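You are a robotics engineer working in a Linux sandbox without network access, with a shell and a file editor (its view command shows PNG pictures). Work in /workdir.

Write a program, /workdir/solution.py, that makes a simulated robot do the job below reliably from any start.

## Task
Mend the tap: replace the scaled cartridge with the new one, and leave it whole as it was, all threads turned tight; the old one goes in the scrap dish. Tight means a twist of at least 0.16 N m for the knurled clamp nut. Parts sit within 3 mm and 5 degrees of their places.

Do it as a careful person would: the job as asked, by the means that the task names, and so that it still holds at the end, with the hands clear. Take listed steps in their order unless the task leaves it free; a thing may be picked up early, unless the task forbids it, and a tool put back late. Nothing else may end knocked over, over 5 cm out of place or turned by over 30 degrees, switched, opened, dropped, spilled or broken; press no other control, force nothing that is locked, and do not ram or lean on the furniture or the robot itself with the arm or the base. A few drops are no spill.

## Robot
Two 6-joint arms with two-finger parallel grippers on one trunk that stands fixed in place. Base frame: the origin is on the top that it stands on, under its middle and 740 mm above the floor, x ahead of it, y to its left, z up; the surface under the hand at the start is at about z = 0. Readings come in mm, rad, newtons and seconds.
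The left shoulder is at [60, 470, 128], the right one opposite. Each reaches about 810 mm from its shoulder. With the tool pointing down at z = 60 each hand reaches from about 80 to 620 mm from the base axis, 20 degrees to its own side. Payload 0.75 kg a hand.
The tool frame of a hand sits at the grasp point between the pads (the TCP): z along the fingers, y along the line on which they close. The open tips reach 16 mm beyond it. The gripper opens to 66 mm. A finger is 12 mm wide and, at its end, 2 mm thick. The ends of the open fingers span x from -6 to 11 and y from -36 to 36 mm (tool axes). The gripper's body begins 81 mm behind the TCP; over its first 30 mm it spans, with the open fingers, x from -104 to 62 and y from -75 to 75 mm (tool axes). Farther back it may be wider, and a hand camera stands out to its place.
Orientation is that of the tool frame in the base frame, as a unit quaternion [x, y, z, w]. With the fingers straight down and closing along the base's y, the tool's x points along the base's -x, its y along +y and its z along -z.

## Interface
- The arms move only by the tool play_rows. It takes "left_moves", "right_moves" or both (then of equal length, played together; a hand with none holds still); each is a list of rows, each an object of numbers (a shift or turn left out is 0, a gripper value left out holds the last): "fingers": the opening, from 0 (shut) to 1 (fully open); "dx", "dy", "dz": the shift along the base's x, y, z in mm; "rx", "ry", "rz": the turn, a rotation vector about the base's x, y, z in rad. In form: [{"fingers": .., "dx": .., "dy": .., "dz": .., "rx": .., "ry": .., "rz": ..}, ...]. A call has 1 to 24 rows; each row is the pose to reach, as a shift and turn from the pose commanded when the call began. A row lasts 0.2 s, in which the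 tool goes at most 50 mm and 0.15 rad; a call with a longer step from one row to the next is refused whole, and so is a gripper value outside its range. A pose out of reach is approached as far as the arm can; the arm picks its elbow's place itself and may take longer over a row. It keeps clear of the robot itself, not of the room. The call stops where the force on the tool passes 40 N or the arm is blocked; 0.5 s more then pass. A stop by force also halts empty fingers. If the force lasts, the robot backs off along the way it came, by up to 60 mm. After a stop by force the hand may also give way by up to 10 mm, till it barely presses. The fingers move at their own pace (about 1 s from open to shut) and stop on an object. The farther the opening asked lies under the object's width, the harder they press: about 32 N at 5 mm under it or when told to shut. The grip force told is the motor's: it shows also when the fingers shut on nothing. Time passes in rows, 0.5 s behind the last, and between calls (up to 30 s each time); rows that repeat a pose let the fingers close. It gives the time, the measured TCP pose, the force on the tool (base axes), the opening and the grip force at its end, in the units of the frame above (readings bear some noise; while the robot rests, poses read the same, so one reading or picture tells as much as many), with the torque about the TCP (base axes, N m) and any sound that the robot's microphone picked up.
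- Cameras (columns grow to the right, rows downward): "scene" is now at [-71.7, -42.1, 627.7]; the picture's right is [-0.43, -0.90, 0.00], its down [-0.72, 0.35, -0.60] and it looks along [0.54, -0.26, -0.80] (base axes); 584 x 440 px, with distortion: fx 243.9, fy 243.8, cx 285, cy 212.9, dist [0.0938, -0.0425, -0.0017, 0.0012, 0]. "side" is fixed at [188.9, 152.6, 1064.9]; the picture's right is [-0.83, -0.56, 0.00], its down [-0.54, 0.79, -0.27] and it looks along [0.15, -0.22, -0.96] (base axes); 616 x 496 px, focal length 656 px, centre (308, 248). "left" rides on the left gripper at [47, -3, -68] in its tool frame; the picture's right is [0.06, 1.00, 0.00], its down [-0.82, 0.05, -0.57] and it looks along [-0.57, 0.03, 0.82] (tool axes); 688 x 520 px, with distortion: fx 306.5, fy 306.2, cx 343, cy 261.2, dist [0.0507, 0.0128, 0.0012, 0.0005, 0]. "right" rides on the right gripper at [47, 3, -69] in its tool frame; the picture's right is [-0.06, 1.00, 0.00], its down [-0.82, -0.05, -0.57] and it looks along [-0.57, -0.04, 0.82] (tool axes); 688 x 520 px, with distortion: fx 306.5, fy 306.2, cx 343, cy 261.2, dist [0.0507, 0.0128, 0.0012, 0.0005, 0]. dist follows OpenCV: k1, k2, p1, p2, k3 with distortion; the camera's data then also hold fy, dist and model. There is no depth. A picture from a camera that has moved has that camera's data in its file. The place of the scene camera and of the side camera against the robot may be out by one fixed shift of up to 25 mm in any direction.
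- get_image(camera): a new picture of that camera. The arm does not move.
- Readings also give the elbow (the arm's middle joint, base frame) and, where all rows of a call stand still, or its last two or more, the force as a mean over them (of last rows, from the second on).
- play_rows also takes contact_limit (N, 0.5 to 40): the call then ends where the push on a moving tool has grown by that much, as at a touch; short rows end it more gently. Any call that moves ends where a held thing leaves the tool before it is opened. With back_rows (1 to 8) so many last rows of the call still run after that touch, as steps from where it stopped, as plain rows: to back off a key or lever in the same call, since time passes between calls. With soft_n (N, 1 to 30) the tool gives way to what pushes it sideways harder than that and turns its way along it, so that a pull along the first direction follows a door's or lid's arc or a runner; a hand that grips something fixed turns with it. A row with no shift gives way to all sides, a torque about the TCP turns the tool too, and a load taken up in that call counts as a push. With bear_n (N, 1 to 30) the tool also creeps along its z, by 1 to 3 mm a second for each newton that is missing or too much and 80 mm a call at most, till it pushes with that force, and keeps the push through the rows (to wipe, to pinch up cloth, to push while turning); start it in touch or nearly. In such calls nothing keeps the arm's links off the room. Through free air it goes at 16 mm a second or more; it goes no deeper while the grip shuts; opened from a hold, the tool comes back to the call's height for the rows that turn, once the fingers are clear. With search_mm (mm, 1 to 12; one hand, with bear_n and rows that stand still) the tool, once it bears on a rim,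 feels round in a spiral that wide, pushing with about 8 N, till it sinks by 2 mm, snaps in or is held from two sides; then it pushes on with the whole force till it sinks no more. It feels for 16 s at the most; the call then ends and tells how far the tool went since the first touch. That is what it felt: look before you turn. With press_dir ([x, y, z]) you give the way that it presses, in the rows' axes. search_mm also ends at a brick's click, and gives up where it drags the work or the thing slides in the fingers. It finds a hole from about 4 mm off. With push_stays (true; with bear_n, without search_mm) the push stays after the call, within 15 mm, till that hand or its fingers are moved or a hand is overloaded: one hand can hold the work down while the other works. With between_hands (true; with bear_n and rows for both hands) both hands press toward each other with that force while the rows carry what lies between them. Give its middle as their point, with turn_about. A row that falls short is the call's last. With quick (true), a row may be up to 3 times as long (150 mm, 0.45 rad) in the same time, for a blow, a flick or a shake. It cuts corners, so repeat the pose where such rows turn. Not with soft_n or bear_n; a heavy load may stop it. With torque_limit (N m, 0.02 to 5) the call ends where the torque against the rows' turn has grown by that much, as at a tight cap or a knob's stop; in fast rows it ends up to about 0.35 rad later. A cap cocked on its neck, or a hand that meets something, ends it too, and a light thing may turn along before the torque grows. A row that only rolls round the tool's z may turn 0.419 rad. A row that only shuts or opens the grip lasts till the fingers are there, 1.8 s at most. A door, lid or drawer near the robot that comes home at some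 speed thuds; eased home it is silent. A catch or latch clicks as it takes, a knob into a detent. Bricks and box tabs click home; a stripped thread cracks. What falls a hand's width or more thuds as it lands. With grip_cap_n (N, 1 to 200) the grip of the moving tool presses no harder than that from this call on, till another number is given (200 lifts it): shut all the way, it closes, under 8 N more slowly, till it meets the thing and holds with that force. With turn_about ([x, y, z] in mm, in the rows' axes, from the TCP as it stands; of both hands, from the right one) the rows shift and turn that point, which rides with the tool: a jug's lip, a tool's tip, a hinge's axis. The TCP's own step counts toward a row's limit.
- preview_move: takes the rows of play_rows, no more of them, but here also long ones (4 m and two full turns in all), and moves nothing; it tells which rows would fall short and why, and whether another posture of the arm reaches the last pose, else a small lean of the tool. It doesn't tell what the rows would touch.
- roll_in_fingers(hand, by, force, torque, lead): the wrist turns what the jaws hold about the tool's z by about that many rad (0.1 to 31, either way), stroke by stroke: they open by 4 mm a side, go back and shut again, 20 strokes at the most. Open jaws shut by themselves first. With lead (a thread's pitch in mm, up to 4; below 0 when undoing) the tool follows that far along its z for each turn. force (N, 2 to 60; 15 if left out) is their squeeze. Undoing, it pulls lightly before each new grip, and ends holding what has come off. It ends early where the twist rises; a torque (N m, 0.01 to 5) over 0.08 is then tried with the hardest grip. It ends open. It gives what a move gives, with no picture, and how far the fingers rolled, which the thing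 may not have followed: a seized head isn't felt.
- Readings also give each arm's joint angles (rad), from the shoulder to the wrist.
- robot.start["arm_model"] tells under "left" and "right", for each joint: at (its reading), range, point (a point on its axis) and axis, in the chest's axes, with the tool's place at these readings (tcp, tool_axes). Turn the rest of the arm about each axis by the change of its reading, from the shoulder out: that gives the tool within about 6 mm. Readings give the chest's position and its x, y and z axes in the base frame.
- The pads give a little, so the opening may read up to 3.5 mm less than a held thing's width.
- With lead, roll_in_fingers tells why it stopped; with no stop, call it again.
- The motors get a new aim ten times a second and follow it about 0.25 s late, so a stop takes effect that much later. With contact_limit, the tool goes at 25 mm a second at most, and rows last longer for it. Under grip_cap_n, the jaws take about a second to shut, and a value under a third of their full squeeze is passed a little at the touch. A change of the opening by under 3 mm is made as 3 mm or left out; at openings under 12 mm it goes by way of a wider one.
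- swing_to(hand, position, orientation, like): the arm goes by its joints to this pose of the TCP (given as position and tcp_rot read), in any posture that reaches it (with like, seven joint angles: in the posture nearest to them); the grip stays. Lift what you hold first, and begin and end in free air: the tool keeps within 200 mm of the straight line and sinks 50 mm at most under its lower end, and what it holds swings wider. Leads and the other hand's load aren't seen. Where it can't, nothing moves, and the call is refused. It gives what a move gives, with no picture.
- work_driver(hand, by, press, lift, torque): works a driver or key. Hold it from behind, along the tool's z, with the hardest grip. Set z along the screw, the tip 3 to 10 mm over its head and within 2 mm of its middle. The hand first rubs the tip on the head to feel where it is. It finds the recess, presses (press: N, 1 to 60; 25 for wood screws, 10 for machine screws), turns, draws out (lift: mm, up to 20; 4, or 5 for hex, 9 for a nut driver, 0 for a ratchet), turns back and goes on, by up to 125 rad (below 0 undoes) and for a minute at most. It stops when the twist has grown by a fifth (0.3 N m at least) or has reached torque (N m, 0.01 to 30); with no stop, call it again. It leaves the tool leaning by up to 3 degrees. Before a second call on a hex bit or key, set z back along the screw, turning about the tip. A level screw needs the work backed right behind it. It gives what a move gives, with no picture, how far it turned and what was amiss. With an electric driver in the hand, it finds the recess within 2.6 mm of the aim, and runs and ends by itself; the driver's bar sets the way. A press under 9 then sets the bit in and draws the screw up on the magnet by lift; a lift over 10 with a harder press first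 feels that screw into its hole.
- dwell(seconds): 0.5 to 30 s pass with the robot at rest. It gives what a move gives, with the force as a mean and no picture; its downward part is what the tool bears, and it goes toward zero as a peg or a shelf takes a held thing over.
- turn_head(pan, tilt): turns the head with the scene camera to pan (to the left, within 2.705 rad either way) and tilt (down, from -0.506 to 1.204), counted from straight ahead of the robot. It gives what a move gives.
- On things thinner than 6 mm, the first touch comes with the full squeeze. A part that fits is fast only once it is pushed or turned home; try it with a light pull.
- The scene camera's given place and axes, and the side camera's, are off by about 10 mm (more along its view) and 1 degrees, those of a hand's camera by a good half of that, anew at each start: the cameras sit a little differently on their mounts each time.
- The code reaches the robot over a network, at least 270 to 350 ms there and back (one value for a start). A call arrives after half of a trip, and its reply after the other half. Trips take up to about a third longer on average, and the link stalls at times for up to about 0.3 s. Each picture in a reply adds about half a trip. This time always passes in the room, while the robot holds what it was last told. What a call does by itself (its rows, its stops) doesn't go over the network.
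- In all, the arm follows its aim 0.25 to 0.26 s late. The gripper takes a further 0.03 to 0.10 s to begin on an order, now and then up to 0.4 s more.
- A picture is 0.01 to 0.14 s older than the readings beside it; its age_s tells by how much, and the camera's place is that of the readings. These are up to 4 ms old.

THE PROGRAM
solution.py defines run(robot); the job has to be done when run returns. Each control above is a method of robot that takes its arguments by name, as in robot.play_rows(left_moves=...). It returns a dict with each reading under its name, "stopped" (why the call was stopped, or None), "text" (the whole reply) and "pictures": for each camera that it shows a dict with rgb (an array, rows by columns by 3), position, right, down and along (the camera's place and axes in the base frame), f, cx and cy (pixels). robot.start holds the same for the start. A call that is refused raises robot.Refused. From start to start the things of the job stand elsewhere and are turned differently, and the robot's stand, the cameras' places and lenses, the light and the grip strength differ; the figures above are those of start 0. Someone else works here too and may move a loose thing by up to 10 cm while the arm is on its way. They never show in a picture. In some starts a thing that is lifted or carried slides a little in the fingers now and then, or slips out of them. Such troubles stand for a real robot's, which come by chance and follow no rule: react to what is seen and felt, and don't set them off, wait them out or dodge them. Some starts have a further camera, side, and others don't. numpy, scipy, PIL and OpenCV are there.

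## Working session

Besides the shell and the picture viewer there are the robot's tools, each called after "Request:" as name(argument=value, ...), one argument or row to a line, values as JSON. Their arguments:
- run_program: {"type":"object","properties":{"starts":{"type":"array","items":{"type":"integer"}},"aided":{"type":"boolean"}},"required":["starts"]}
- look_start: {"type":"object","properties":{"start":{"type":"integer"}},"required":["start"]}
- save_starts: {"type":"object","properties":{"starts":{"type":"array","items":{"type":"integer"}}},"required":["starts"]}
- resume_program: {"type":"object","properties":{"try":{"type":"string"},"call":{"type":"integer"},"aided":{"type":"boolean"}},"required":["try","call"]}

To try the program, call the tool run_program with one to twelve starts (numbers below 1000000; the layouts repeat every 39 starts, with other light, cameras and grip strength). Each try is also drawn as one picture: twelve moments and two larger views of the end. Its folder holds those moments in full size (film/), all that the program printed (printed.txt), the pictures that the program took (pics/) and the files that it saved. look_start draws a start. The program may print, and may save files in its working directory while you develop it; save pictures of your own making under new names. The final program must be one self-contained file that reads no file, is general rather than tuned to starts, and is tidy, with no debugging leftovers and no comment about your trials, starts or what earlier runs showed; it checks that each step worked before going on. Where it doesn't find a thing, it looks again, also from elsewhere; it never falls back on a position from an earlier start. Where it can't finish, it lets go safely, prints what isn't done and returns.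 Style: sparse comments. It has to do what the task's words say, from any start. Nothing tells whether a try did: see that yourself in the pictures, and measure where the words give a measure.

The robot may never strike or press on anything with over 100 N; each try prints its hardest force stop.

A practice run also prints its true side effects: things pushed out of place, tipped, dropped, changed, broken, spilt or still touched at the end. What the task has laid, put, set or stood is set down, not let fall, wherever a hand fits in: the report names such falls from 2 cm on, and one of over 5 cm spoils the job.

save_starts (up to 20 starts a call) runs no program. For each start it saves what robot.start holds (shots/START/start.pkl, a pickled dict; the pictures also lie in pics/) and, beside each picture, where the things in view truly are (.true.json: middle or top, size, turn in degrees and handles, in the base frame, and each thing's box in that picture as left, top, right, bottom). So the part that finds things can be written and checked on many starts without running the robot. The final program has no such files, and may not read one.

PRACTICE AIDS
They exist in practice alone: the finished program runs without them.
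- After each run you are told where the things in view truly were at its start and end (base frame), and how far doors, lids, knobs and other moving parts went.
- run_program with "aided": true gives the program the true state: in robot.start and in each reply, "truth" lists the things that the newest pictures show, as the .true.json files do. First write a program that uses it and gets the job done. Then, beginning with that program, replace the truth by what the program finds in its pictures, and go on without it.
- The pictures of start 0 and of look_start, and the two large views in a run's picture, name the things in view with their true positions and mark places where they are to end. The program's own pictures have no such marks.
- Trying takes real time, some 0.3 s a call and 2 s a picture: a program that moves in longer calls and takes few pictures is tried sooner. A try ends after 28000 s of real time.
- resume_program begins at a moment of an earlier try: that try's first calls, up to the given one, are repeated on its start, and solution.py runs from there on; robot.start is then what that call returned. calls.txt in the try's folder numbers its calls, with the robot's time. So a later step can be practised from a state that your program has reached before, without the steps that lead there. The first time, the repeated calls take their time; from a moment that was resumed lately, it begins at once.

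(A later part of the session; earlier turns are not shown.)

```bash
cd /workdir; cat src/f_job.py
```

```text
THREAD_LENGTH, THREAD_TURN = 4.6, 19.0
STROKE = 5.6
SNUG, TIGHT = 0.2, 0.36
FIRM, FIRMEST = 25.0, 30.0
NUT_GRIP = np.array([1.5, 0.0, TIP])


class Job(Bench):
    """Takes the tap apart and builds it up again."""

    wound = 0.0

    def clear_height(self, part, on_tap):
        """The height at which fingertips, or a held part, pass over the part's place."""
        return max(self.stack_top(part), self.rest(part) + part.height) + 10 if on_tap else CLEAR_HEIGHT + 13

    def rest(self, part):
        """The height at which a part comes to rest when it is put on."""
        return part.seat + THREAD_LENGTH * (part is self.nut)

    def lifts(self, part, on_tap):
        """How far above its grasp the hand must be to leave the place, empty and loaded."""
        foot = part.seat if on_tap else BOARD_TOP
        return (self.clear_height(part, on_tap) - foot - part.tip,
                self.stack_top(part) + 10 - foot if on_tap else CLEAR_HEIGHT)

    def opening(self, part):
        return min(FULL_OPEN, 2 * part.radius + 18)

    def workable(self, arm, part, poses, on_tap, grasps, room):
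        """Whether the hand has reach and room for these grasps of the part, and to rise from there."""
        posts, points = self.posts(part, column=not on_tap), hand_points(self.opening(part))
        q = arm.joints(np.stack([grasps, shifted(grasps, max(self.lifts(part, on_tap)) * UP)]))
        good = (arm.spare(q) > room / 120).all(0)
        good &= apply(grasps, points[points[:, 2] < -30])[..., 2].min(-1) > BOARD_TOP + room
        good[good] = (clearance(arm, q[:, good], points, posts, self.survey.board) > room).all(0)
        if len(part.limb):
            fingers = apply(np.linalg.inv(poses) @ grasps, points[points[:, 2] > -30])
            good &= (norm(fingers[..., None, :2] - part.posts[2:, :2]) - part.limb[:, 1]).min((-1, -2)) > 0.4 * room
        return good

    def ways_to_grip(self, part, outward, steep):
        """Yaws and tilts of the hand, and what speaks against each."""
        source = self.where(part)
        yaws, tilts = outward + np.radians(np.arange(-150, 151, 15)), TILTS if steep else TILTS[TILTS < 0.3]
        if lying(source):
            yaws, tilts = heading(source[:3, 2]) + np.array([0, np.pi]), [RIGHTING_TILT, -0.35, 0, 0.3]
        elif not upright(source):
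            tilts = [RIGHTING_TILT]
        yaw, tilt = grid(yaws, tilts).reshape(-1, 2).T
        cost = 250 * np.abs(tilt) + 10 * wrap(yaw - outward)**2
        return yaw, tilt, cost + 20 * np.cos(yaw - heading(source[:3, 0])) * (part is self.lever)

    def plan(self, part, targets, costs, onto_tap=False, arms=None, steep=False, room=12.0):
        """The cheapest hand, grasp and target with which a part can be carried, or None."""
        source, best = self.where(part), None
        steep = steep or not (part.on_tap or onto_tap)
        for arm in arms or self.arms:
            yaw, tilt, cost = self.ways_to_grip(part, heading(source[:3, 3] - arm.shoulder), steep)
            grasps = grasp_pose(part, source, yaw, tilt)
            ways = np.flatnonzero(self.workable(arm, part, source, part.on_tap, grasps, room))
            total = cost[ways, None] + 15 * (arm is not self.arm) + costs
            total += 0.2 * np.maximum(norm(targets[:, :3, 3] - arm.shoulder) - 480, 0)
            order = np.argsort(total, axis=None)
            for batch in np.array_split(order, len(order) // 400 + 1):
                i, j = np.unravel_index(batch, total.shape)
                at_target = targets[j] @ np.linalg.inv(source) @ grasps[ways[i]]
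                good = self.workable(arm, part, targets[j], onto_tap, at_target, room)
                if good.any():
                    i, j = i[good][0], j[good][0]
                    if best is None or total[i, j] < best[0]:
                        best = total[i, j], arm, yaw[ways[i]], tilt[ways[i]], targets[j]
                    break
        return best and best[1:]

    def gaps(self, part, spots):
        own, posts = apply(spots, part.posts[:, :3] * (1, 1, 0))[..., :2], self.posts(part)
        return (norm(own[:, :, None] - posts[:, :2]) - posts[:, 2] - part.posts[:, 2, None]).min((1, 2))

    def free_spots(self, part, step=15.0):
        """Places on the board where a part can stand, and what speaks against each."""
        spots = frame(self.board_points(step, 40.0), turn(2, heading(self.survey.tap[:3, 0])))
        gap = self.gaps(part, spots)
        costs = 0.1 * norm(spots[:, :2, 3] - self.survey.tap[:2, 3]) + 1.5 * np.maximum(65 - gap, 0)
        if part is not self.new and not self.new.on_tap:
            own = apply(spots, part.posts[:, :3] * (1, 1, 0))[..., :2]
            costs += 1.5 * np.maximum(130 - norm(own - self.new.pose[:2, 3]).min(1), 0)
        return spots[gap > 22], costs[gap > 22]

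    def any_spots(self, part):
        """The same with the part turned any way or, as a last resort, on its side."""
        spots, costs = self.free_spots(part, 25.0)
        places, yaws = spots[:, None, :3, 3], heading(self.survey.tap[:3, 0]) + ALL_ROUND
        poses = np.concatenate([frame(places, turn(2, yaws)), part.laid(places, yaws)], 1)
        extra = np.r_[40 * np.abs(wrap(ALL_ROUND)), np.full(len(yaws), 1e3)]
        return poses.reshape(-1, 4, 4), np.ravel(costs[:, None] + extra)

    def plan_righting(self, part):
        """A plan that stands a fallen part up, or lays it so that it can be stood up next."""
        spots, costs = self.any_spots(part)
        laid = part.laid(np.zeros(3), 0.0)
        grasps = spots @ np.linalg.inv(laid) @ grasp_pose(part, laid, 0.0, RIGHTING_TILT)
        useful = upright(spots)
        for arm in self.arms:
            useful |= self.workable(arm, part, spots, False, grasps, 13.5)
        plan = partial(self.plan, part, spots[useful], costs[useful])
        return plan(room=9.0) or plan(room=4.0)

    def plan_relay(self, part, target):
        """A plan that brings the part to where the hand nearer to the target can take it over."""
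        giver, taker = sorted(self.arms, key=lambda arm: -norm(arm.shoulder - target[:3, 3]))
        spots, costs = self.free_spots(part)
        far = norm(spots[:, :3, 3] - taker.shoulder)
        nearer = far < min(620, norm(self.where(part)[:3, 3] - taker.shoulder) - 30 + 1e3 * part.on_tap)
        return self.plan(part, spots[nearer], (costs + 0.6 * np.maximum(far - 460, 0))[nearer], arms=[giver])

    def still_there(self, part, across):
        was = self.where(part)
        self.expect(part, self.look(), across)
        tru(part)
        now = self.where(part)
        if norm((now - was)[:3, 3]) > across + 5 or norm((now - was)[:2, 0]) > 0.15:
            raise Mishap("the " + part.name + " has been moved")
        return now

    def approach(self, part, arm, yaw, tilt):
        self.use(arm)
        above = self.lifts(part, part.on_tap)[0] * UP
        self.travel(shifted(grasp_pose(part, self.where(part), yaw, tilt), above), self.opening(part))
        now = self.still_there(part, 7.0)
        grasp, height = grasp_pose(part, now, yaw, tilt), min(3.0, 0.2 * part.height)
        if not self.workable(arm, part, now, part.on_tap, grasp[None], 3.0):
            raise Mishap("there is no room to grip the " + part.name)
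        arm.settle(shifted(grasp, above), PAD, 3.0, 9.0)
        self.around = part
        arm.settle(shifted(grasp, 1.5 * UP), PAD, 2.0, 3.0)
        arm.settle(grasp_pose(part, self.still_there(part, 4.0), yaw, tilt), PAD, 1.2, height)

    def take(self, part, arm, yaw, tilt):
        self.approach(part, arm, yaw, tilt)
        above = arm.pose[2, 3] + self.lifts(part, part.on_tap)[1]
        arm.grip(0, 25 if part.thin else 200)
        dbg("   grip", arm.width)
        if not -5 < arm.width - 2 * part.radius < 2:
            raise Mishap("the fingers missed the " + part.name)
        self.held, self.in_hand = part, np.linalg.inv(arm.pose) @ self.where(part)
        self.in_hand[1, 3] = 0
        if part.on_tap:
            self.pull_off(part)
        arm.rise(above - arm.pose[2, 3], 7.0)
        part.on_tap, self.around = False, None
        self.look_in_hand()

    def pull_off(self, part):
        for _, force in self.arm.drive(1, 8.0):
            if self.where(part)[2, 3] > min(part.entry, part.seat + 18):
                return
            if force > (10 if part is self.nut else FIRMEST):
                break
        raise Mishap("the " + part.name + " won't come off")

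    def holding_at(self, pose):
        return pose @ np.linalg.inv(self.in_hand)

    def hover(self, pose, across, height):
        self.arm.settle(self.holding_at(pose), self.in_hand[:3, 3], across, height)

    def let_go(self, on_tap, height):
        part, pose = self.held, self.where(self.held)
        pose = shifted(levelled(pose) if upright(pose) else pose, (height - pose[2, 3]) * UP)
        part.on_tap, part.pose = on_tap, np.linalg.inv(self.survey.tap) @ pose if on_tap else pose
        self.held, self.around = None, part
        self.withdraw()

    def withdraw(self):
        arm, part = self.arm, self.around
        arm.relax()
        arm.grip(self.opening(part))
        arm.rise(self.clear_height(part, part.on_tap) - arm.tips[2])
        self.around = None

    def set_down(self, spot):
        part = self.held
        overhang = max(0.0, BOARD_TOP - apply(self.holding_at(spot), hand_points(self.arm.width))[:, 2].min())
        self.hover(shifted(spot, (overhang + 3.5) * UP), 3.0, 3.0)
        for lag, _ in self.arm.drive(-1, 3.0):
            gap = self.where(part)[2, 3] - spot[2, 3] - overhang
            if lag > 2.8 + 6 * (gap > 2.5) or gap < -8:
                break
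        dbg("   down at", self.where(part)[:3, 3])
        self.let_go(False, spot[2, 3])
        self.expect(part, self.look())
        tru(part)

    def can_stand(self, spots, room):
        reached = self.workable(self.arm, self.held, spots, False, self.holding_at(spots), room)
        return reached & (self.gaps(self.held, spots) > room)

    def park(self, spot):
        self.travel(self.holding_at(shifted(spot, CLEAR_HEIGHT * UP)))
        self.look_in_hand()
        if not self.can_stand(spot[None], 3.0):
            raise Mishap("the place for the " + self.held.name + " is taken")
        self.set_down(spot)

    def dish_spot(self):
        return flat(*self.dish.pose[:2, 3], heading(self.where(self.old)[:3, 0]), DISH_FLOOR)

    def dish_filled(self, picture):
        span, picture = np.arange(-40, 41, 2.0), self.unexplained(picture, self.old, self.dish)
        uv = picture.project(apply(self.dish.pose, grid(span, span, [20]).reshape(-1, 3)))
        dbg("   dish", 4 * (sample(picture.likeness("tan"), uv) * picture.shows(uv)).sum())
        return 4 * (sample(picture.likeness("tan"), uv) * picture.shows(uv)).sum() > 500

    def scrap(self, spot):
        self.travel(self.holding_at(shifted(spot, CLEAR_HEIGHT * UP)))
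        self.dish.lost = not self.find_dish([self.look_in_hand()])
        if self.dish.lost:
            raise Mishap("the scrap dish isn't seen")
        if norm(self.dish_spot()[:3, 3] - spot[:3, 3]) > 20:
            raise Mishap("the scrap dish has been moved")
        self.set_down(frame(self.dish_spot()[:3, 3], spot[:3, :3]))

    def push_on(self, part, stir):
        """Lowers the held part onto the tap; False if it lands on a rim."""
        arm, sliding = self.arm, 0.0
        aim = self.on_axis(part, part.entry + 3.5)
        self.hover(aim, 0.4, 2.0)
        hand = self.holding_at(aim)
        longest = 2.0 if stir else 8.0 if part is self.shroud else 4.0
        # A thin part that catches on a rim tips in the fingers, and jams only farther down.
        rim = part.entry - (9.0 if part.thin else 2.5)
        for _, force in arm.drive(-1, longest, apply(hand, [PAD])[0], hand[2, 3] - 8.5 if stir else np.inf):
            height = self.where(part)[2, 3]
            if height > rim:
                if force > 7:
                    return False
            elif force > FIRM or height < part.seat - 3 or "snap" in arm.heard:
                break
            elif part is self.shroud or part.ledge and height > self.rest(part) + (3.5 if part.snaps else 1.2):
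                sliding = max(force, 0.0)
            elif force > min(sliding + 5, 18):
                break
        return True

    def check_hold(self, seat):
        part, tips = self.held, apply(np.linalg.inv(self.in_hand), [PAD])[0]
        if tips[2] > part.tip + 10 or not self.workable(self.arm, part, seat, True, self.holding_at(seat)[None], 1.0):
            raise Mishap("the " + part.name + " has slid in the fingers")

    def fit_on(self, seat):
        arm, part = self.arm, self.held
        self.check_hold(seat)
        above = self.holding_at(self.on_axis(part, self.stack_top() + 10))
        self.travel(above)
        self.look_in_hand()
        self.check_hold(seat)
        self.hover(self.on_axis(part, self.stack_top() + 10), 2.0, 6.0)
        if self.where(part)[2, 3] > part.entry + 20:
            self.hover(self.on_axis(part, part.entry + 10), 1.5, 4.0)
            self.look_in_hand()
        arm.heard = ""
        for attempt in range(4):
            if self.push_on(part, stir=part.thin or attempt > 0):
                self.let_go(True, max(self.where(part)[2, 3], self.rest(part)))
                return self.check_seat(part)
            arm.relax()
            arm.rise(part.entry + 12 - self.where(part)[2, 3])
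            self.look_in_hand()
            self.check_hold(seat)
        if self.new.on_tap:
            self.free_hand()
            self.travel(above)
            self.find_stem(self.look())
        raise Mishap("the " + part.name + " won't go on")

    def check_seat(self, part):
        """Makes sure that a part sits in its place, pushing it down if it isn't home."""
        for pushes in range(3):
            picture = self.look()
            self.expect(part, picture, 3.0, 8.0)
            tru(part, self.body, self.new)
            proud = part.pose[2, 3] - part.radius * norm(part.pose[:2, 2]) - self.rest(part)
            home = "snap" in self.arm.heard if part.snaps else proud < 1.8 + 0.7 * pushes
            turned = part is self.lever and abs(heading(part.pose[:3, 0])) > 0.06
            if home or turned or not part.push or pushes == 2:
                break
            self.push_down(part)
        if turned or not -3.5 < proud < (2.5 if part.snaps else 3.2):
            raise Mishap("the " + part.name + " isn't in its place")
        part.pose = flat(*part.pose[:2, 3], 0, self.rest(part))
        self.confirm(part, picture, 2.0)
        if part is not self.lever:
            self.find_stem(picture)

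    def push_down(self, part):
        arm, (radius, height) = self.arm, part.ledge
        axes, self.around = arm.pose[:3, :3], part
        arm.grip(2 * radius - 1)
        arm.settle(frame(apply(self.where(part), [(height + 6) * UP])[0] - axes @ PAD, axes), PAD, 0.5, 2.5)
        for _, force in arm.drive(-1, aim=self.on_axis(part, part.seat + height)[:3, 3]):
            if force > part.push or arm.tips[2] < part.seat + height - 4 or "snap" in arm.heard:
                break
        arm.relax()
        arm.rise(6)
        part.pose[2, 3] = (part.pose[2, 3] + part.seat) / 2
        self.withdraw()

    def find_stem(self, picture):
        """Notes how the new cartridge leans, since the parts above it go over its stem."""
        ways = np.array(ROCKING) * (0.22 if self.nut.on_tap else 1)
        pose, score = self.new.fit(picture, self.on_axis(self.new, self.new.seat), ways, others=self.standing(self.new))
        dbg("   stem", score, np.degrees(pose[:2, 2]))
        if score > self.new.least:
            self.new.pose = np.linalg.inv(self.survey.tap) @ pose

    def options(self, part, deliver):
        """Plans for a part, best first, each with what is to be done at its end."""
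        aside = partial(self.plan, part, *self.free_spots(part))
        if deliver != self.park:
            target = self.dish_spot() if deliver == self.scrap else self.on_axis(part, part.seat)
            direct = partial(self.plan, part, target[None], np.zeros(1), deliver == self.fit_on)
            yield direct(), deliver
            yield self.plan_relay(part, target), self.park
            yield direct(steep=True), deliver
        yield aside(), self.park
        yield aside(steep=True), self.park
        yield aside(steep=True, room=4.0), self.park

    def carry(self, part, deliver):
        """One go at bringing a part to the board, the dish or the tap. False if it only got part of the way."""
        for plan, finish in self.options(part, deliver):
            if plan:
                arm, yaw, tilt, target = plan
                dbg(" plan", part.name, finish.__name__, arm.side, np.degrees([yaw, tilt]), target[:3, 3])
                self.take(part, arm, yaw, tilt)
                finish(target)
                return finish == deliver
        raise Trouble("no hand can carry the " + part.name)

    @contextmanager
    def at_nut(self):
        arm = self.nearest_arm(self.survey.tap[:3, 3])
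        yaw, pose = heading(self.survey.tap[:3, 3] - arm.shoulder), self.where(self.nut)
        tilt = TILTS[self.workable(arm, self.nut, pose, True, grasp_pose(self.nut, pose, yaw, TILTS), 12.0).argmax()]
        self.approach(self.nut, arm, yaw, tilt)
        way_in = arm.pose
        try:
            yield arm
        finally:
            self.release_nut(0.0)
            arm.slide(way_in)
            self.withdraw()

    def release_nut(self, roll):
        arm = self.arm
        if arm.width < 2 * self.nut.radius + 8:
            arm.relax()
            arm.grip(self.opening(self.nut))
        arm.roll(roll - arm.sense * arm.reading[5])

    def grip_nut(self, roll, force):
        """Rolls the open hand to the start of a stroke, looks at the nut and grips it upright."""
        arm, nut = self.arm, self.nut

        def centre(across):
            axes, middle = downward(heading(-arm.pose[:3, 0])), self.survey.tap[:3, 3] + (nut.seat + nut.tip + 2) * UP
            arm.settle(frame(middle - axes @ NUT_GRIP, axes), NUT_GRIP, across, 4.0)

        if arm.width > 2 * nut.radius + 8:
            centre(2.5)
        self.release_nut(roll)
        self.expect(nut, self.look(), 3.0, 3.0)
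        tru(nut, self.body)
        centre(0.7)
        arm.grip(0, force)
        dbg("   grip", arm.width, arm.moment)
        if abs(arm.width - 2 * nut.radius + 1) > 3:
            raise Mishap("the fingers missed the clamp nut")

    def unscrew(self):
        with self.at_nut() as arm:
            for _ in range(4):
                self.grip_nut(STROKE / 2, 200)
                arm.roll(-STROKE)
                dbg("   stroke", arm.moment, arm.force, arm.width, arm.pose[:3, 3])
        self.nut.pose[2, 3], self.wound = self.rest(self.nut), 0.0

    def twist(self, angle, steps):
        """Turns the nut clockwise, step by step, and yields the torque."""
        for _ in range(steps):
            self.arm.roll(angle)
            self.wound += angle
            dbg("   turn", self.arm.sense * self.arm.reading[5], self.arm.moment, self.arm.force, self.arm.width, self.arm.pose[:3, 3])
            yield self.arm.moment[2]

    def tighten(self):
        self.arm.grip(0)
        torques = []
        for torque in self.twist(0.03, 10):
            torques.append(torque)
            if sum(torques[-2:]) >= 2 * TIGHT:
                return True
        return np.mean(torques[-4:]) > 0.8 * TIGHT

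    def screw(self):
        """Runs the nut down with a light grip and tightens it with a hard one. True if it is tight and fully down."""
        tight = False
        with self.at_nut() as arm:
            for _ in range(7):
                self.grip_nut(-STROKE / 2, 18)
                next(arm.drive(-1, 3.0))
                far = self.wound + STROKE < 0.9 * THREAD_TURN and self.nut.pose[2, 3] > self.nut.seat + 1.5
                steps = 3 if far else 20
                tight = any(torque > SNUG for torque in self.twist(STROKE / steps, steps)) and self.tighten()
                if tight:
                    break
        picture = self.look()
        self.expect(self.nut, picture, 3.0, 5.0)
        tru(self.nut, self.body, self.new)
        if not tight or self.nut.pose[2, 3] > self.nut.seat + 2:
            return False
        self.nut.pose[2, 3] = self.nut.seat
        self.find_stem(picture)
        return True

    def tell_ends(self, part):
        pose, scores = part.pose, np.zeros(2)
        ways = [pose, part.reversed(pose)]
        self.use(self.nearest_arm(pose[:3, 3]))
        views = self.viewpoints(self.arm, pose[:3, 3], 12)
        for view in sorted(views, key=lambda view: -abs(unit((view - pose)[:3, 3]) @ pose[:3, 2]))[:2]:
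            self.travel(view, FULL_OPEN)
            picture = self.look()
            scores += [self.measure(part, picture, way, [4 * ALONG_X, 4 * ALONG_Y, 0.15 * ABOUT_Z])[1] for way in ways]
        part.pose, part.lost = ways[scores.argmax()], not scores.any()
        if part.lost:
            raise Mishap("the " + part.name + " isn't where it should be")

    def stand_up(self, part):
        self.locate(part)
        if upright(part.pose):
            return
        for _ in range(5):
            self.tell_ends(part)
            if upright(part.pose):
                return
            plan = self.plan_righting(part)
            if not plan:
                break
            dbg(" plan", part.name, "righting", plan[0].side, np.degrees(plan[1:3]), plan[3][:3, 3], plan[3][:3, 2])
            self.take(part, *plan[:3])
            self.park(plan[3])
        raise Trouble("the " + part.name + " has fallen over and can't be stood up")

    def take_off(self, part):
        self.stand_up(part)
        if part is self.nut and part.on_tap:
            self.unscrew()
        return not part.on_tap or self.carry(part, self.park)

    def discard(self, part):
        self.locate(self.dish)
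        if part.lost and not part.on_tap and self.dish_filled(self.look()):
            part.pose, part.lost = self.dish_spot(), False
        self.stand_up(part)
        return norm((self.where(part) - self.dish.pose)[:2, 3]) < 30 or self.carry(part, self.scrap)

    def put_on(self, part):
        self.stand_up(part)
        if part is not self.nut:
            return self.carry(part, self.fit_on)
        if part.on_tap or self.carry(part, self.fit_on):
            if self.screw():
                return True
            self.take_off(part)
        return False

    def free_hand(self):
        """Leaves whatever is held in a safe place, and rises clear."""
        arm, part = self.arm, self.held
        if part:
            arm.play([arm.command] * 5)
            pose = self.where(part)
            on_tap = norm((pose - self.survey.tap)[:2, 3]) < 15 and pose[2, 3] < part.entry - 1
            if on_tap or arm.width < 2 * part.solid[:, 0].min() - 8:
                part.lost = True
                return self.let_go(on_tap, max(pose[2, 3], part.seat) if on_tap else BOARD_TOP)
            part.on_tap = False
            with suppress(Mishap):
                self.look_in_hand()
            spots, costs = self.any_spots(part)
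            costs += 0.3 * norm(spots[:, :3, 3] - pose[:3, 3]) + 1e4 * ~self.can_stand(spots, 10.0)
            spot = spots[costs.argmin()]
            self.travel(self.holding_at(shifted(spot, CLEAR_HEIGHT * UP)))
            with suppress(Mishap):
                self.look_in_hand()
            self.set_down(spot)
        elif self.around:
            self.withdraw()

    def persist(self, step):
        for _ in range(10):
            try:
                self.free_hand()
                if step():
                    return
            except (Mishap, self.robot.Refused) as mishap:
                print("Trying again:", mishap)
        raise Trouble("it failed too often")

    def retire(self):
        self.use(None)
        return True

    def steps(self):
        stack = [self.collar, self.nut, self.ring, self.shroud, self.lever]
        return ([("find the things", self.calibrate)]
                + [("take off the " + part.name, partial(self.take_off, part)) for part in stack[::-1]]
                + [("put the old cartridge in the scrap dish", partial(self.discard, self.old))]
                + [("fit the " + part.name, partial(self.put_on, part)) for part in [self.new] + stack]
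                + [("take the hands away", self.retire)])


def run(robot):
    job = Job(robot)
    steps = job.steps()
    for i, (_, step) in enumerate(steps):
        try:
            job.persist(step)
        except (Trouble, ValueError, IndexError) as trouble:
            print("Stopped:", trouble)
            print("Not done:", "; ".join(words for words, _ in steps[i:-1] or steps[-1:]))
            with suppress(Trouble):
                job.persist(job.retire)
            return
```

```bash
cd /workdir; cat src/e_job.py src/c_parts.py
```

```text
TILTS = np.radians([0, 4, 8, 12, 16, 21, 27])
ALL_ROUND = np.radians(np.arange(0, 360, 30))
RIGHTING_TILT = np.radians(-40)
ALONG_X, ALONG_Y, ALONG_Z, ABOUT_X, ABOUT_Y, ABOUT_Z = np.eye(6)
ROCKING = [0.18 * ABOUT_X, 0.18 * ABOUT_Y]
CLEAR_HEIGHT = 80.0
NEAR, FAR = 8.0, 60.0
LEAST_COLOUR = 0.45


class Bench:
    """Knows where things stand, looks at them, and moves the hands between them."""

    def __init__(self, robot):
        self.robot = robot
        self.arms = [Arm(robot, side) for side in ("left", "right")]
        self.survey = Survey()
        self.parts = make_parts()
        self.body, self.lever, self.shroud, self.ring, self.nut, self.collar, self.old, self.new, self.dish = self.parts
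        for part in self.parts[:7]:
            part.put_on_tap()
        self.facing_known = False
        self.arm = self.held = self.in_hand = self.around = None

    def where(self, part):
        if part is self.held:
            return self.arm.pose @ self.in_hand
        return self.survey.tap @ part.pose if part.on_tap else part.pose

    def standing(self, without=None):
        return [(part, self.where(part)) for part in self.parts if part is not without and part.pose is not None]

    def stack_top(self, without=None):
        return max(p.pose[2, 3] + p.height for p in self.parts if p.on_tap and p not in (without, self.held))

    def on_axis(self, part, height):
        """The part's pose at a height over the tap, in line with what it has to pass."""
        guide = (self.new if self.new.on_tap and part in (self.collar, self.ring, self.lever) else self.body).pose
        place = guide[:2, 3] + guide[:2, 2] * (min(height, part.entry) - guide[2, 3])
        return self.survey.tap @ flat(*place, 0, height)

    def posts(self, without=None, column=True):
        posts = [POLE, placed(self.survey.tap, PLATE_POSTS)]
        if not self.facing_known:
            posts.append(placed(self.survey.plate, [(0, 0, 125, 200)]))
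        for part, pose in self.standing(without):
            if part is not self.held and (column or not part.on_tap or part is self.body):
                posts.append(placed(pose, part.posts if column or not part.on_tap else part.posts[2:]))
        return np.vstack(posts)

    def home(self, arm):
        return frame(arm.shoulder + (240, 0, 200), downward(0.0))

    def nearest_arm(self, place):
        return min(self.arms, key=lambda arm: norm(arm.shoulder - place))

    def use(self, arm):
        if self.arm not in (arm, None):
            self.travel(self.home(self.arm))
        self.arm = arm

    def travel(self, pose, opening=None):
        arm = self.arm
        if not arm.in_step:
            dbg("   resync", arm.sag * 1e3)
            arm.swing(shifted(arm.tool(arm.reading), 5 * UP))
        points = hand_points(max(arm.width, opening or 0))
        if self.held:
            points = np.vstack([points, load_points(self.held, self.in_hand)])
        higher = shifted(arm.pose, np.outer(np.arange(0, 100, 4), UP))
        room = clearance(arm, arm.joints(higher), points, self.posts(), self.survey.board)
        if room[0] < 2 and room.max() > 8:
            arm.slide(within_reach(arm, higher[(room > 8).argmax()]))
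        arm.follow(route(arm, pose, points, self.posts(), self.survey.board), opening)

    def picture(self, arm=None):
        camera = arm.side if arm else "scene"
        return Picture(self.robot.get_image(camera=camera)["pictures"][camera], arm)

    def take_in(self, picture, things=("board", "plate"), search=False):
        """Updates the survey; if the tap is in view but not where it was, it is sought. True if it is seen."""
        survey, first = self.survey, 0
        x, cov = survey.x, survey.cov
        blockers = self.standing if self.facing_known else list
        for doubt in [FAR] if search else [0, NEAR, FAR]:
            survey.x, survey.cov = x.copy(), cov.copy()
            survey.doubt_tap(0 if search else doubt)
            guess = {"plate": survey.search_plate(picture)[1]} if doubt == FAR else None
            agree, shown = survey.update(picture, things, guess, blockers)["plate"]
            dbg("   look" if doubt == 0 else "   search", agree, shown, survey.tap[:2, 3], np.degrees(heading(survey.tap[:3, 0])), survey.x[survey.SWAY] * 1e3)
            if not doubt:
                if shown < 24 or agree > 0.45 * shown:
                    return shown >= 15 and agree > 0.45 * shown
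                first = agree
            elif agree > max(20 + doubt / 6, first + 12, 0.55 * shown):
                return True
        survey.x, survey.cov = x, cov
        survey.doubt_tap(2.0)
        survey.place(picture)
        return False

    def look(self):
        """Takes a picture with the hand at work, and keeps track of the things in it."""
        self.survey.doubt_tap(1.0)
        picture = self.picture(self.arm)
        self.take_in(picture)
        for part, pose in self.standing(self.held):
            if not part.on_tap and (part.lost or self.is_gone(part, picture)):
                part.lost = True
                self.find(part, [picture], pose[:3, 3])
        return picture

    def is_gone(self, part, picture):
        bare, shown = part.colour_match(picture, part.pose, [(radius, z, "green") for radius, z, _ in part.faces])
        return bare > 0.8 and shown > 0.8

    def viewpoints(self, arm, centre, count):
        """Poses that show a place in postures as different as can be."""
        rng, n = np.random.default_rng(1), 1500
        outward = heading(centre - arm.shoulder)
        lean = outward + rng.normal(0, 0.7, n)
        axes = turn(2, lean) @ turn(1, -rng.uniform(0, 0.6, n)) @ downward(outward - lean + rng.uniform(-1.9, 1.9, n))
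        sight = unit(np.c_[rng.uniform(-0.4, -0.22, n), rng.uniform(-0.2, 0.2, n), np.ones(n)])
        sight = sight * rng.uniform(240, 370, (n, 1)) + arm.given_mount[:3, 3]
        poses = frame(centre - (axes @ sight[..., None])[..., 0], axes)
        q = arm.joints(poses)
        room = clearance(arm, q, hand_points(FULL_OPEN), self.posts(), self.survey.board)
        good = np.flatnonzero((arm.spare(q) > 0.2) & (room > 35) & (poses[:, 2, 3] > 130))
        if len(good) < count:
            return []
        chosen = [good[np.argmax(np.minimum(room[good], 75) - 30 * np.abs(q[good, 5]))]]
        while len(chosen) < count:
            apart = norm((q[good, None] - q[chosen]) * (2, 1.5, 1, 1.5, 1.5, 0.6)).min(1)
            chosen.append(good[apart.argmax()])
        return poses[chosen[:1] + sorted(chosen[1:], key=lambda i: q[i, 5])]

    def overview(self):
        survey = self.survey
        for pan, tilt in ((0.0, 0.95), (0.3, 1.05), (-0.3, 0.85)):
            self.robot.turn_head(pan=pan, tilt=tilt)
            picture = self.picture()
            survey.place(picture)
            board = picture.find_rectangle(BOARD_HALF, BOARD_TOP, "green", np.radians(np.arange(-30, 31, 2)))[1]
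            plate = survey.search_plate(picture)[1]
            survey.x[Survey.BOARD], survey.x[Survey.PLATE] = board, plate
            if survey.update(picture, guess={"board": board, "plate": plate})["plate"][0] >= 35:
                return picture
            survey.__init__()
        raise Trouble("the tap was not found")

    def calibrate(self):
        """Looks at tap and board from many sides, to learn where the hands and the things truly are."""
        for arm in self.arms:
            arm.swing(self.home(arm))
        pictures, everything = [self.overview()], ("board", "plate", "fingers")
        for arm in sorted(self.arms, key=lambda a: -norm(a.shoulder - self.survey.tap[:3, 3])):
            self.use(arm)
            seen = 0
            for pose in self.viewpoints(arm, self.survey.plate[:3, 3] + PLATE_TOP * UP, 8):
                self.travel(pose)
                picture = self.picture(arm)
                if self.take_in(picture, everything, search=seen < 2):
                    pictures.append(picture)
                    seen += 1
                if seen == 3 and not self.facing_known:
                    self.find_facing(pictures[-3:])
            if seen < 4:
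                raise Trouble("the " + arm.side + " hand's camera did not find the tap")
        self.survey.cov = np.diag(Survey.DOUBT**2)
        for picture in pictures:
            self.take_in(picture, everything if picture.arm else everything[:2])
        dbg("calib", np.degrees(self.survey.x[:6]), self.survey.x[6:9], np.degrees(self.survey.x[12:18]), self.survey.x[18:21])
        for picture in pictures:
            self.survey.place(picture)
        for part in (self.dish, self.new):
            if not self.find(part, pictures):
                self.seek(part, self.survey.board[:3, 3])
        return True

    def find_facing(self, pictures):
        """The plate looks the same from both ends; the column stands nearer to one."""
        scores = []
        for _ in range(2):
            self.survey.x[Survey.PLATE][2] += np.pi
            for picture in pictures:
                self.survey.place(picture)
            scores.append(sum(part.fit(picture, self.where(part), [3 * ALONG_X, 3 * ALONG_Y], first=5)[1]
                              for picture in pictures for part in (self.lever, self.shroud)))
        dbg("facing", np.array(scores))
        self.survey.x[Survey.PLATE][2] += np.pi * (scores[0] > scores[1])
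        self.facing_known = True

    def measure(self, part, picture, pose, ways, pivot=None, first=9, leads=3):
        """The part's pose near the given one, and a score that is zero if it isn't there."""
        start = pose
        pose, outline = part.fit(picture, pose, ways, pivot, first, self.standing(part), leads)
        colour = part.colour_match(picture, pose)[0]
        spin = lever_turn(picture, pose) if part is self.lever else 0.0
        dbg("   measure", part.name, "outline", outline, "colour", colour, (pose - start)[:3, 3], "tilt", np.degrees(pose[:2, 2]), "spin", np.degrees(spin), "at", pose[:3, 3])
        if outline < part.least or colour < LEAST_COLOUR:
            return pose, 0.0
        return pose @ flat(0, 0, spin), outline

    def measure_anyhow(self, part, picture, pose):
        """The same for a part that may have fallen over."""
        ways = [8 * ALONG_X, 8 * ALONG_Y]
        found = [self.measure(part, picture, pose, ways)]
        if part.tall:
            found.append(self.measure(part, picture, part.reversed(pose), ways))
            found += [self.measure(part, picture, laid, ways + [0.3 * ABOUT_Z], pose[:3, 3], 7, 1)
                      for laid in part.laid(pose[:3, 3], ALL_ROUND)]
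        return max(found, key=lambda result: result[1] + 0.03 * upright(result[0]))

    def confirm(self, part, picture, across=7.0, height=0.0):
        """Whether a standing part is seen about where it should be; notes its place."""
        pose = self.where(part)
        ways = [across * ALONG_X, across * ALONG_Y] + [0.15 * ABOUT_Z] * int(lying(pose))
        if part.on_tap and part in (self.old, self.new):
            pose, ways = self.on_axis(part, pose[2, 3]), ROCKING
        pose, score = self.measure(part, picture, pose, ways + [height * ALONG_Z] * (height > 0))
        if part.tall and upright(pose) and not part.on_tap:
            score *= score > self.measure(part, picture, part.reversed(pose), ways)[1]
        if score:
            part.pose = np.linalg.inv(self.survey.tap) @ pose if part.on_tap else pose
        return score > 0

    def expect(self, part, picture, across=7.0, height=0.0):
        part.lost = not self.confirm(part, picture, across, height)
        if part.lost:
            raise Mishap("the " + part.name + " isn't where it should be")

    def unexplained(self, picture, *ignored):
        """The picture without the things whose places are known."""
        shapes = [apply(self.survey.plate, box(PLATE_HALF, BOARD_TOP, PLATE_TOP))]
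        for part, pose in self.standing():
            if part not in ignored and not part.lost:
                shapes += [apply(pose, box(DISH_HALF, 0, 18))] if part is self.dish else part.shapes(pose, 2.0)
        return picture.without(shapes)

    def stands_free(self, part, picture, pose):
        """Whether most of the part is in view, and bare board shows round its outline."""
        uv, shapes = picture.project(self.board_points(2.0)), part.shapes(pose)
        near = picture.without(shapes).shows(uv) & ~picture.without(part.shapes(pose, 6.0)).shows(uv)
        shown = min(part.colour_match(picture, pose)[1], picture.shows(picture.project(shapes[0])).mean())
        dbg("   free", near.sum(), (sample(picture.likeness("green"), uv) * near).sum(), shown)
        return shown > 0.7 and (sample(picture.likeness("green"), uv) * near).sum() > 0.8 * max(near.sum(), 70)

    def board_points(self, step, border=0.0):
        local = grid(*[np.arange(border - half, half - border + 1, step) for half in BOARD_HALF], [BOARD_TOP])
        return apply(self.survey.board, local.reshape(-1, 3))

    def find(self, part, pictures, near=None):
        """Searches pictures for a loose part standing on the board."""
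        if part is self.dish:
            return self.find_dish(pictures)
        places, pictures = self.board_points(3.0, 5.0), [self.unexplained(picture, part) for picture in pictures]
        if near is not None:
            places = places[norm(places - near) < 150]
        if len(pictures) == 1:
            places = places[unit(pictures[0].camera[:3, 3] - places)[:, 2] > 0.68]
        scores = part.search(pictures, places)
        yaw = heading((self.survey.tap if part.pose is None else part.pose)[:3, 0])
        for _ in range(4):
            if scores.max(initial=0) < 0.3:
                break
            close = norm(places - places[scores.argmax()]) < part.radius
            pose = flat(*places[close & (scores > 0.93 * scores.max())].mean(0)[:2], yaw, BOARD_TOP)
            dbg("  find", part.name, scores.max(), pose[:2, 3])
            sure = len(pictures) > 1
            if not sure:
                pose, score = self.measure_anyhow(part, pictures[0], pose)
                sure = score > part.least + 0.09 and self.stands_free(part, pictures[0], pose)
            if sure:
                part.on_tap, part.pose, part.lost = False, pose, False
                return True
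            scores[close] = 0
        return False

    def find_dish(self, pictures):
        found = [picture.find_rectangle(DISH_HALF, 26, "red", np.radians(np.arange(0, 90, 6))) for picture in pictures]
        best = np.argmax([score for score, _ in found])
        pose = flat(*found[best][1], BOARD_TOP)
        seen = found[best][0] > 0.22 and self.dish.colour_match(pictures[best], pose)[0] > LEAST_COLOUR
        dbg("  find dish", found[best], self.dish.colour_match(pictures[best], pose))
        if seen:
            self.dish.pose, self.dish.lost = pose, False
        return seen

    def find_on_tap(self, part, picture):
        ways = [10 * ALONG_Z, 0.25 * ABOUT_X, 0.25 * ABOUT_Y]
        pose, score = self.measure(part, picture, self.on_axis(part, part.seat + 7), ways, first=11)
        if score:
            part.on_tap, part.pose, part.lost = True, levelled(np.linalg.inv(self.survey.tap) @ pose), False
        return score > 0

    def locate(self, part):
        if part.lost:
            near, picture = self.where(part)[:3, 3] * (1, 1, 0), self.look()
            at_tap = part.edges and norm(near - self.survey.tap[:3, 3]) < 60
            if part.lost and not (at_tap and self.find_on_tap(part, picture)):
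                self.seek(part, near + BOARD_TOP * UP, at_tap)

    def seek(self, part, near, at_tap=False):
        """Looks for a part from several sides, first near a place, then all over the board."""
        centres = [near] + list(apply(self.survey.board, [(0, y, BOARD_TOP) for y in (-220, 0, 220)]))
        for centre in centres:
            self.use(self.nearest_arm(centre))
            for pose in self.viewpoints(self.arm, centre, 3):
                self.travel(pose, FULL_OPEN)
                picture = self.look()
                if at_tap and self.find_on_tap(part, picture) or self.find(part, [picture]):
                    return
        raise Trouble("the " + part.name + " was not found")

    def measure_slid(self, part, picture, pose):
        """Measures a held part that may have slid as far as to its top, and swung about the fingertips."""
        tips, pinch, found = self.arm.tips, self.arm.pose[:3, 1], []
        for swing in np.linspace(-0.7, 0.7, 5):
            axes = from_rotvec(swing * pinch) @ pose[:3, :3]
            start = frame(tips - axes[:, 2] * (part.height + part.tip) / 2, axes)
            ways = [np.r_[axes[:, 2] * (part.height - part.tip) / 2, 0, 0, 0],
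                    np.r_[10 * np.cross(axes[:, 2], pinch), 0, 0, 0], np.r_[0, 0, 0, 0.18 * pinch]]
            found.append(self.measure(part, picture, start, ways, tips, 11))
        return max(found, key=lambda result: result[1])

    def look_in_hand(self):
        picture, part, tool = self.look(), self.held, self.arm.pose
        x, y, z = np.c_[tool[:3, :3].T, np.zeros((3, 3))]
        pitch, was, best = np.roll(y, 3), self.where(part), 0.0
        # A turn or a long slide in the fingers is believed only where it fits clearly better.
        for ways in ([4 * x, y, 4 * z], [4 * x, y, 4 * z, 0.1 * pitch], [10 * x, 10 * z, 0.3 * pitch]):
            pose, score = self.measure(part, picture, self.where(part), ways, self.arm.tips, 7)
            if score > best + 0.015 + 0.25 / part.height:
                best, self.in_hand = score, np.linalg.inv(tool) @ pose
        if not part.thin and (best < 0.5 or norm((self.where(part) - was)[:3, 3]) > 3):
            pose, score = self.measure_slid(part, picture, was)
            if score > max(best, 0.45) + 0.03:
                best, self.in_hand = score, np.linalg.inv(tool) @ pose
        dbg("   in hand", self.in_hand[:3, 3], np.degrees(self.in_hand[:2, 2]), "width", self.arm.width)
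        tru(part)
        if not best:
            raise Mishap("the " + part.name + " isn't seen between the fingers")
        return picture


def circle(radius, z, count):
    return radius * turn(2, np.linspace(0, 2 * np.pi, count, endpoint=False))[..., 0] + z * UP


def box(half, bottom, top):
    return grid((-half[0], half[0]), (-half[1], half[1]), (bottom, top)).reshape(-1, 3)


class Part:
    """A round part, with its frame in the middle of its underside.

    solid: radius, bottom and top of its stacked cylinders; limb: the same, after a distance along x.
    edges: radius and height of circles that show; faces: the same, with the colour seen from above.
    seat: height of the underside on the tap; tip: how far above that the fingertips hold it.
    entry: height of the underside at which it meets its first close fit.
    ledge: radius and height at which fingertips can push it down; push: with what force.
    snaps: it is heard going home; least: the score of its outline from which it counts as seen.
    """

    def __init__(self, name, solid, edges=(), faces=(), seat=0, tip=0, entry=0, ledge=None, push=0, snaps=False,
                 limb=(), least=0.4):
        self.name, self.edges, self.faces, self.seat, self.tip, self.entry = name, edges, faces, seat, tip, entry
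        self.ledge, self.push, self.snaps, self.least = ledge, push, snaps, least
        self.solid, self.limb = np.array(solid, float), np.array(limb, float).reshape(-1, 4)
        self.blocks = np.vstack([np.insert(self.solid, 0, 0, 1), self.limb])
        self.radius, self.height = self.solid[:, 0].max(), self.solid[:, 2].max()
        self.thin, self.tall = self.height < 10, self.height > 1.5 * self.radius
        self.posts = np.array([(x, 0, radius, top) for x, radius, _, top in self.blocks])
        # The pose is counted from the tap while the part is on it.
        self.on_tap, self.pose, self.lost = False, None, False

    def put_on_tap(self):
        self.on_tap, self.pose = True, flat(0, 0, 0, self.seat)

    def laid(self, places, yaws):
        """Poses on its side, with the middle of its thickest piece over the places and its top toward the yaws."""
        axes = turn(2, yaws) @ turn(1, np.pi / 2)
        return frame(places + self.radius * UP - axes[..., 2] * self.solid[0, 2] / 2, axes)

    def reversed(self, pose):
        return pose @ frame(self.height * UP, turn(0, np.pi))

    def shapes(self, pose, margin=0.0):
        return [apply(pose, np.vstack([circle(radius + margin, z, 16) for z in (bottom, top)]) + (x, 0, 0))
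                for x, radius, bottom, top in self.blocks]

    def hides(self, points, eye, margin=-0.15):
        ray = eye - points
        hidden = np.zeros(len(points), bool)
        for x, radius, bottom, top in self.blocks:
            start = points[:, :2] - (x, 0)
            nearest = -(start * ray[:, :2]).sum(1) / ((ray[:, :2]**2).sum(1) + 1e-9)
            ends = np.sort((np.array([[bottom + 0.2], [top - 0.2]]) - points[:, 2]) / (ray[:, 2] + 1e-9), 0)
            t = np.clip(nearest, np.maximum(ends[0], 0), ends[1])
            hidden |= (ends[1] > 0) & (norm(start + t[:, None] * ray[:, :2]) < radius + margin)
        return hidden

    def outline(self, pose, eye):
        eye = (eye - pose[:3, 3]) @ pose[:3, :3]
        points = [circle(radius, z, int(12 + 2 * radius)) for radius, z in self.edges]
        along = [unit(np.cross(UP, ring)) for ring in points]
        for radius, bottom, top in self.solid:
            if norm(eye[:2]) > 1.05 * radius and top - bottom > 5:
                z = np.linspace(bottom + 1.5, top - 1.5, int((top - bottom) / 4))
                for side in (-1, 1):
                    out = turn(2, heading(eye) + side * np.arccos(radius / norm(eye[:2])))[:, 0]
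                    points.append(radius * out + z[:, None] * UP)
                    along.append(np.tile(UP, (len(z), 1)))
        points, along = np.vstack(points), np.vstack(along)
        shown = ~self.hides(points, eye)
        return apply(pose, points[shown]), along[shown] @ pose[:3, :3].T

    def match(self, picture, pose, moves, pivot, others=()):
        """Scores the outline after each move (a shift and a turn about the pivot)."""
        eye = picture.camera[:3, 3]
        points, along = self.outline(pose, eye)
        shown = in_sight(points, picture, others)
        if shown.sum() < 8:
            return np.zeros(len(moves))
        points, along = points[shown], along[shown]
        normal = picture.normals(points, unit(np.cross(along, points - eye)), along, picture.camera)[1]
        uv = picture.project(points + moves[:, None, :3] + np.cross(moves[:, None, 3:], points - pivot))
        apart = np.sort(np.abs(((uv - uv[len(uv) // 2]) * normal).sum(-1)).max(1))
        across = normal * np.clip(0.6 * apart[min(len(apart) - 1, 4)], 1.0, 4.0)
        contrast = norm(sample(picture.root, uv + across) - sample(picture.root, uv - across))
        shown = picture.shows(uv)
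        return (shown * contrast / (contrast + 1.0)).sum(1) / np.maximum(shown.sum(1), 0.5 * len(points) + 1)

    def fit(self, picture, pose, ways, pivot=None, first=9, others=(), leads=3):
        """Searches along the ways (each the largest move), finer and finer. Returns the pose and its score."""
        ways, pivot = np.array(ways, float), pose[:3, 3] if pivot is None else pivot
        steps = grid(*[np.linspace(-1, 1, first)] * len(ways)).reshape(-1, len(ways))
        scores = self.match(picture, pose, steps @ ways, pivot, others) - 1e-4 * norm(steps)
        finer, found = ways * 2.4 / (first - 1), []
        for i in {*np.argsort(-scores)[:leads], *[len(steps) // 2] * (leads > 1)}:
            move = steps[i] @ ways
            moved = frame(pivot + move[:3], from_rotvec(move[3:])) @ frame(-pivot) @ pose
            if np.abs(finer * (1, 1, 1, 30, 30, 30)).max() < 0.08:
                found.append((moved, scores[i]))
            else:
                found.append(self.fit(picture, moved, finer, pivot + move[:3], 5, others, 1))
        return max(found, key=lambda result: result[1])

    def colour_match(self, picture, poses, rings=None):
        """For each pose, how well the faces' colours agree, and how much of them is in view."""
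        agree, shown = [], []
        for radius, z, colour in rings or self.faces:
            if lying(poses).any():
                points = circle(2, z - 8, 12) - (radius, 0, 0)
            else:
                points = circle(radius, z * upright(poses).all(), 12)
            uv = picture.project(apply(poses, points))
            shown.append(picture.shows(uv))
            agree.append(sample(picture.likeness(colour), uv) * shown[-1])
        return np.mean(agree, (0, -1)) / np.maximum(np.mean(shown, (0, -1)), 0.4), np.mean(shown, (0, -1))

    def search(self, pictures, places):
        """Scores places for the part standing there, with the board round it."""
        poses, total, views = frame(places), 0.0, 0.0
        for picture in pictures:
            agree, shown = self.colour_match(picture, poses)
            round_it = self.colour_match(picture, poses, [(self.radius + 5, self.solid[0, 2], "green")])[0]
            total, views = total + shown * agree * np.minimum(0.3 + round_it, 0.8 + 0.2 * round_it), views + shown
        return total / np.maximum(views, 0.6 + 0.1 * len(pictures))


def lever_turn(picture, pose):
    """By how much the lever is turned from the pose, told by the red and the blue dot on it; else zero."""
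    span = np.arange(-16, 16.1, 0.25)
    points = grid(span, span, [24.3])[:, :, 0]
    rgb = sample(picture.rgb, picture.project(apply(pose, points)))
    dots = []
    for channel in (0, 2):
        tint = (rgb[..., channel] - np.delete(rgb, channel, -1).max(-1)) / (rgb.mean(-1) + 25)
        peaks = cv2.GaussianBlur(tint, (0, 0), 5) - cv2.GaussianBlur(tint, (0, 0), 16)
        peaks[norm(points[..., :2]) > 12] = 0
        near = norm(points - points.reshape(-1, 3)[peaks.argmax()]) < 5.5
        low, high = np.percentile(tint[near], (25, 90))
        if high - low < 0.1:
            return 0.0
        dots.append(points[near & (tint > (low + high) / 2)].mean(0))
    return wrap(heading(dots[0] - dots[1]) + np.pi / 2) if 11 < norm(dots[0] - dots[1]) < 15.5 else 0.0


def make_cartridge(name, body, boss):
    return Part(name, [(15, 0, 36), (10, 36, 51), (5, 51, 74)],
                [(15, 0), (15, 36), (10, 36), (10, 51), (5, 51), (5, 74)],
                [(12.5, 36, body), (12.5, 26, body), (7.5, 51, boss), (2, 73, "brass")],
                seat=98, tip=24, entry=116, ledge=(12, 36), push=25, least=0.33)


def make_parts():
    return [
        Part("tap", [(26, PLATE_TOP, 98), (19, 98, 116)], limb=[(x, 16, 76, 96) for x in range(36, 109, 12)]),
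        Part("lever", [(24, 0, 20.5), (20, 20.5, 24.3)], [(24, 0), (24, 20.5), (20, 24.3)], [(15, 24.3, "not green")],
             seat=160, tip=4, entry=172, ledge=(8, 24.3), push=30, snaps=True,
             limb=[(x, 13, 14 + x / 6, 25 + x / 6) for x in range(26, 87, 10)]),
        Part("shroud", [(26, 0, 60.8), (25.6, 60.8, 61.4)], [(24, 0), (26, 0), (25.6, 61.4), (8.2, 61.4)],
             [(13, 61.4, "not green"), (22, 61.4, "not green")],
             seat=98, tip=30, entry=145, ledge=(15, 61.4), push=30, snaps=True, least=0.33),
        Part("limiter ring", [(14.9, 0, 8)], [(14.9, 0), (14.9, 8), (5.7, 8)], [(8, 8, "red"), (12.5, 8, "red")],
             seat=149, tip=3, entry=172, ledge=(9, 8), push=10),
        Part("clamp nut", [(22.8, 0, 41.2)], [(19, 0), (22.8, 0), (22.8, 41.2), (11, 41.2)],
             [(14, 41, "brass"), (20, 41, "brass")], seat=104, tip=16, entry=116),
        Part("thrust collar", [(14.9, 0, 8)], [(14.9, 0), (14.9, 8), (10.9, 8)], [(13, 8, "white")],
             seat=134, tip=3.5, entry=149, ledge=(12, 8), push=10),
        make_cartridge("old cartridge", "tan", "tan"), make_cartridge("new cartridge", "blue", "white"),
        Part("scrap dish", [(70, 0, 12)], faces=[(25, 4, "red"), (45, 6, "red")])]
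```

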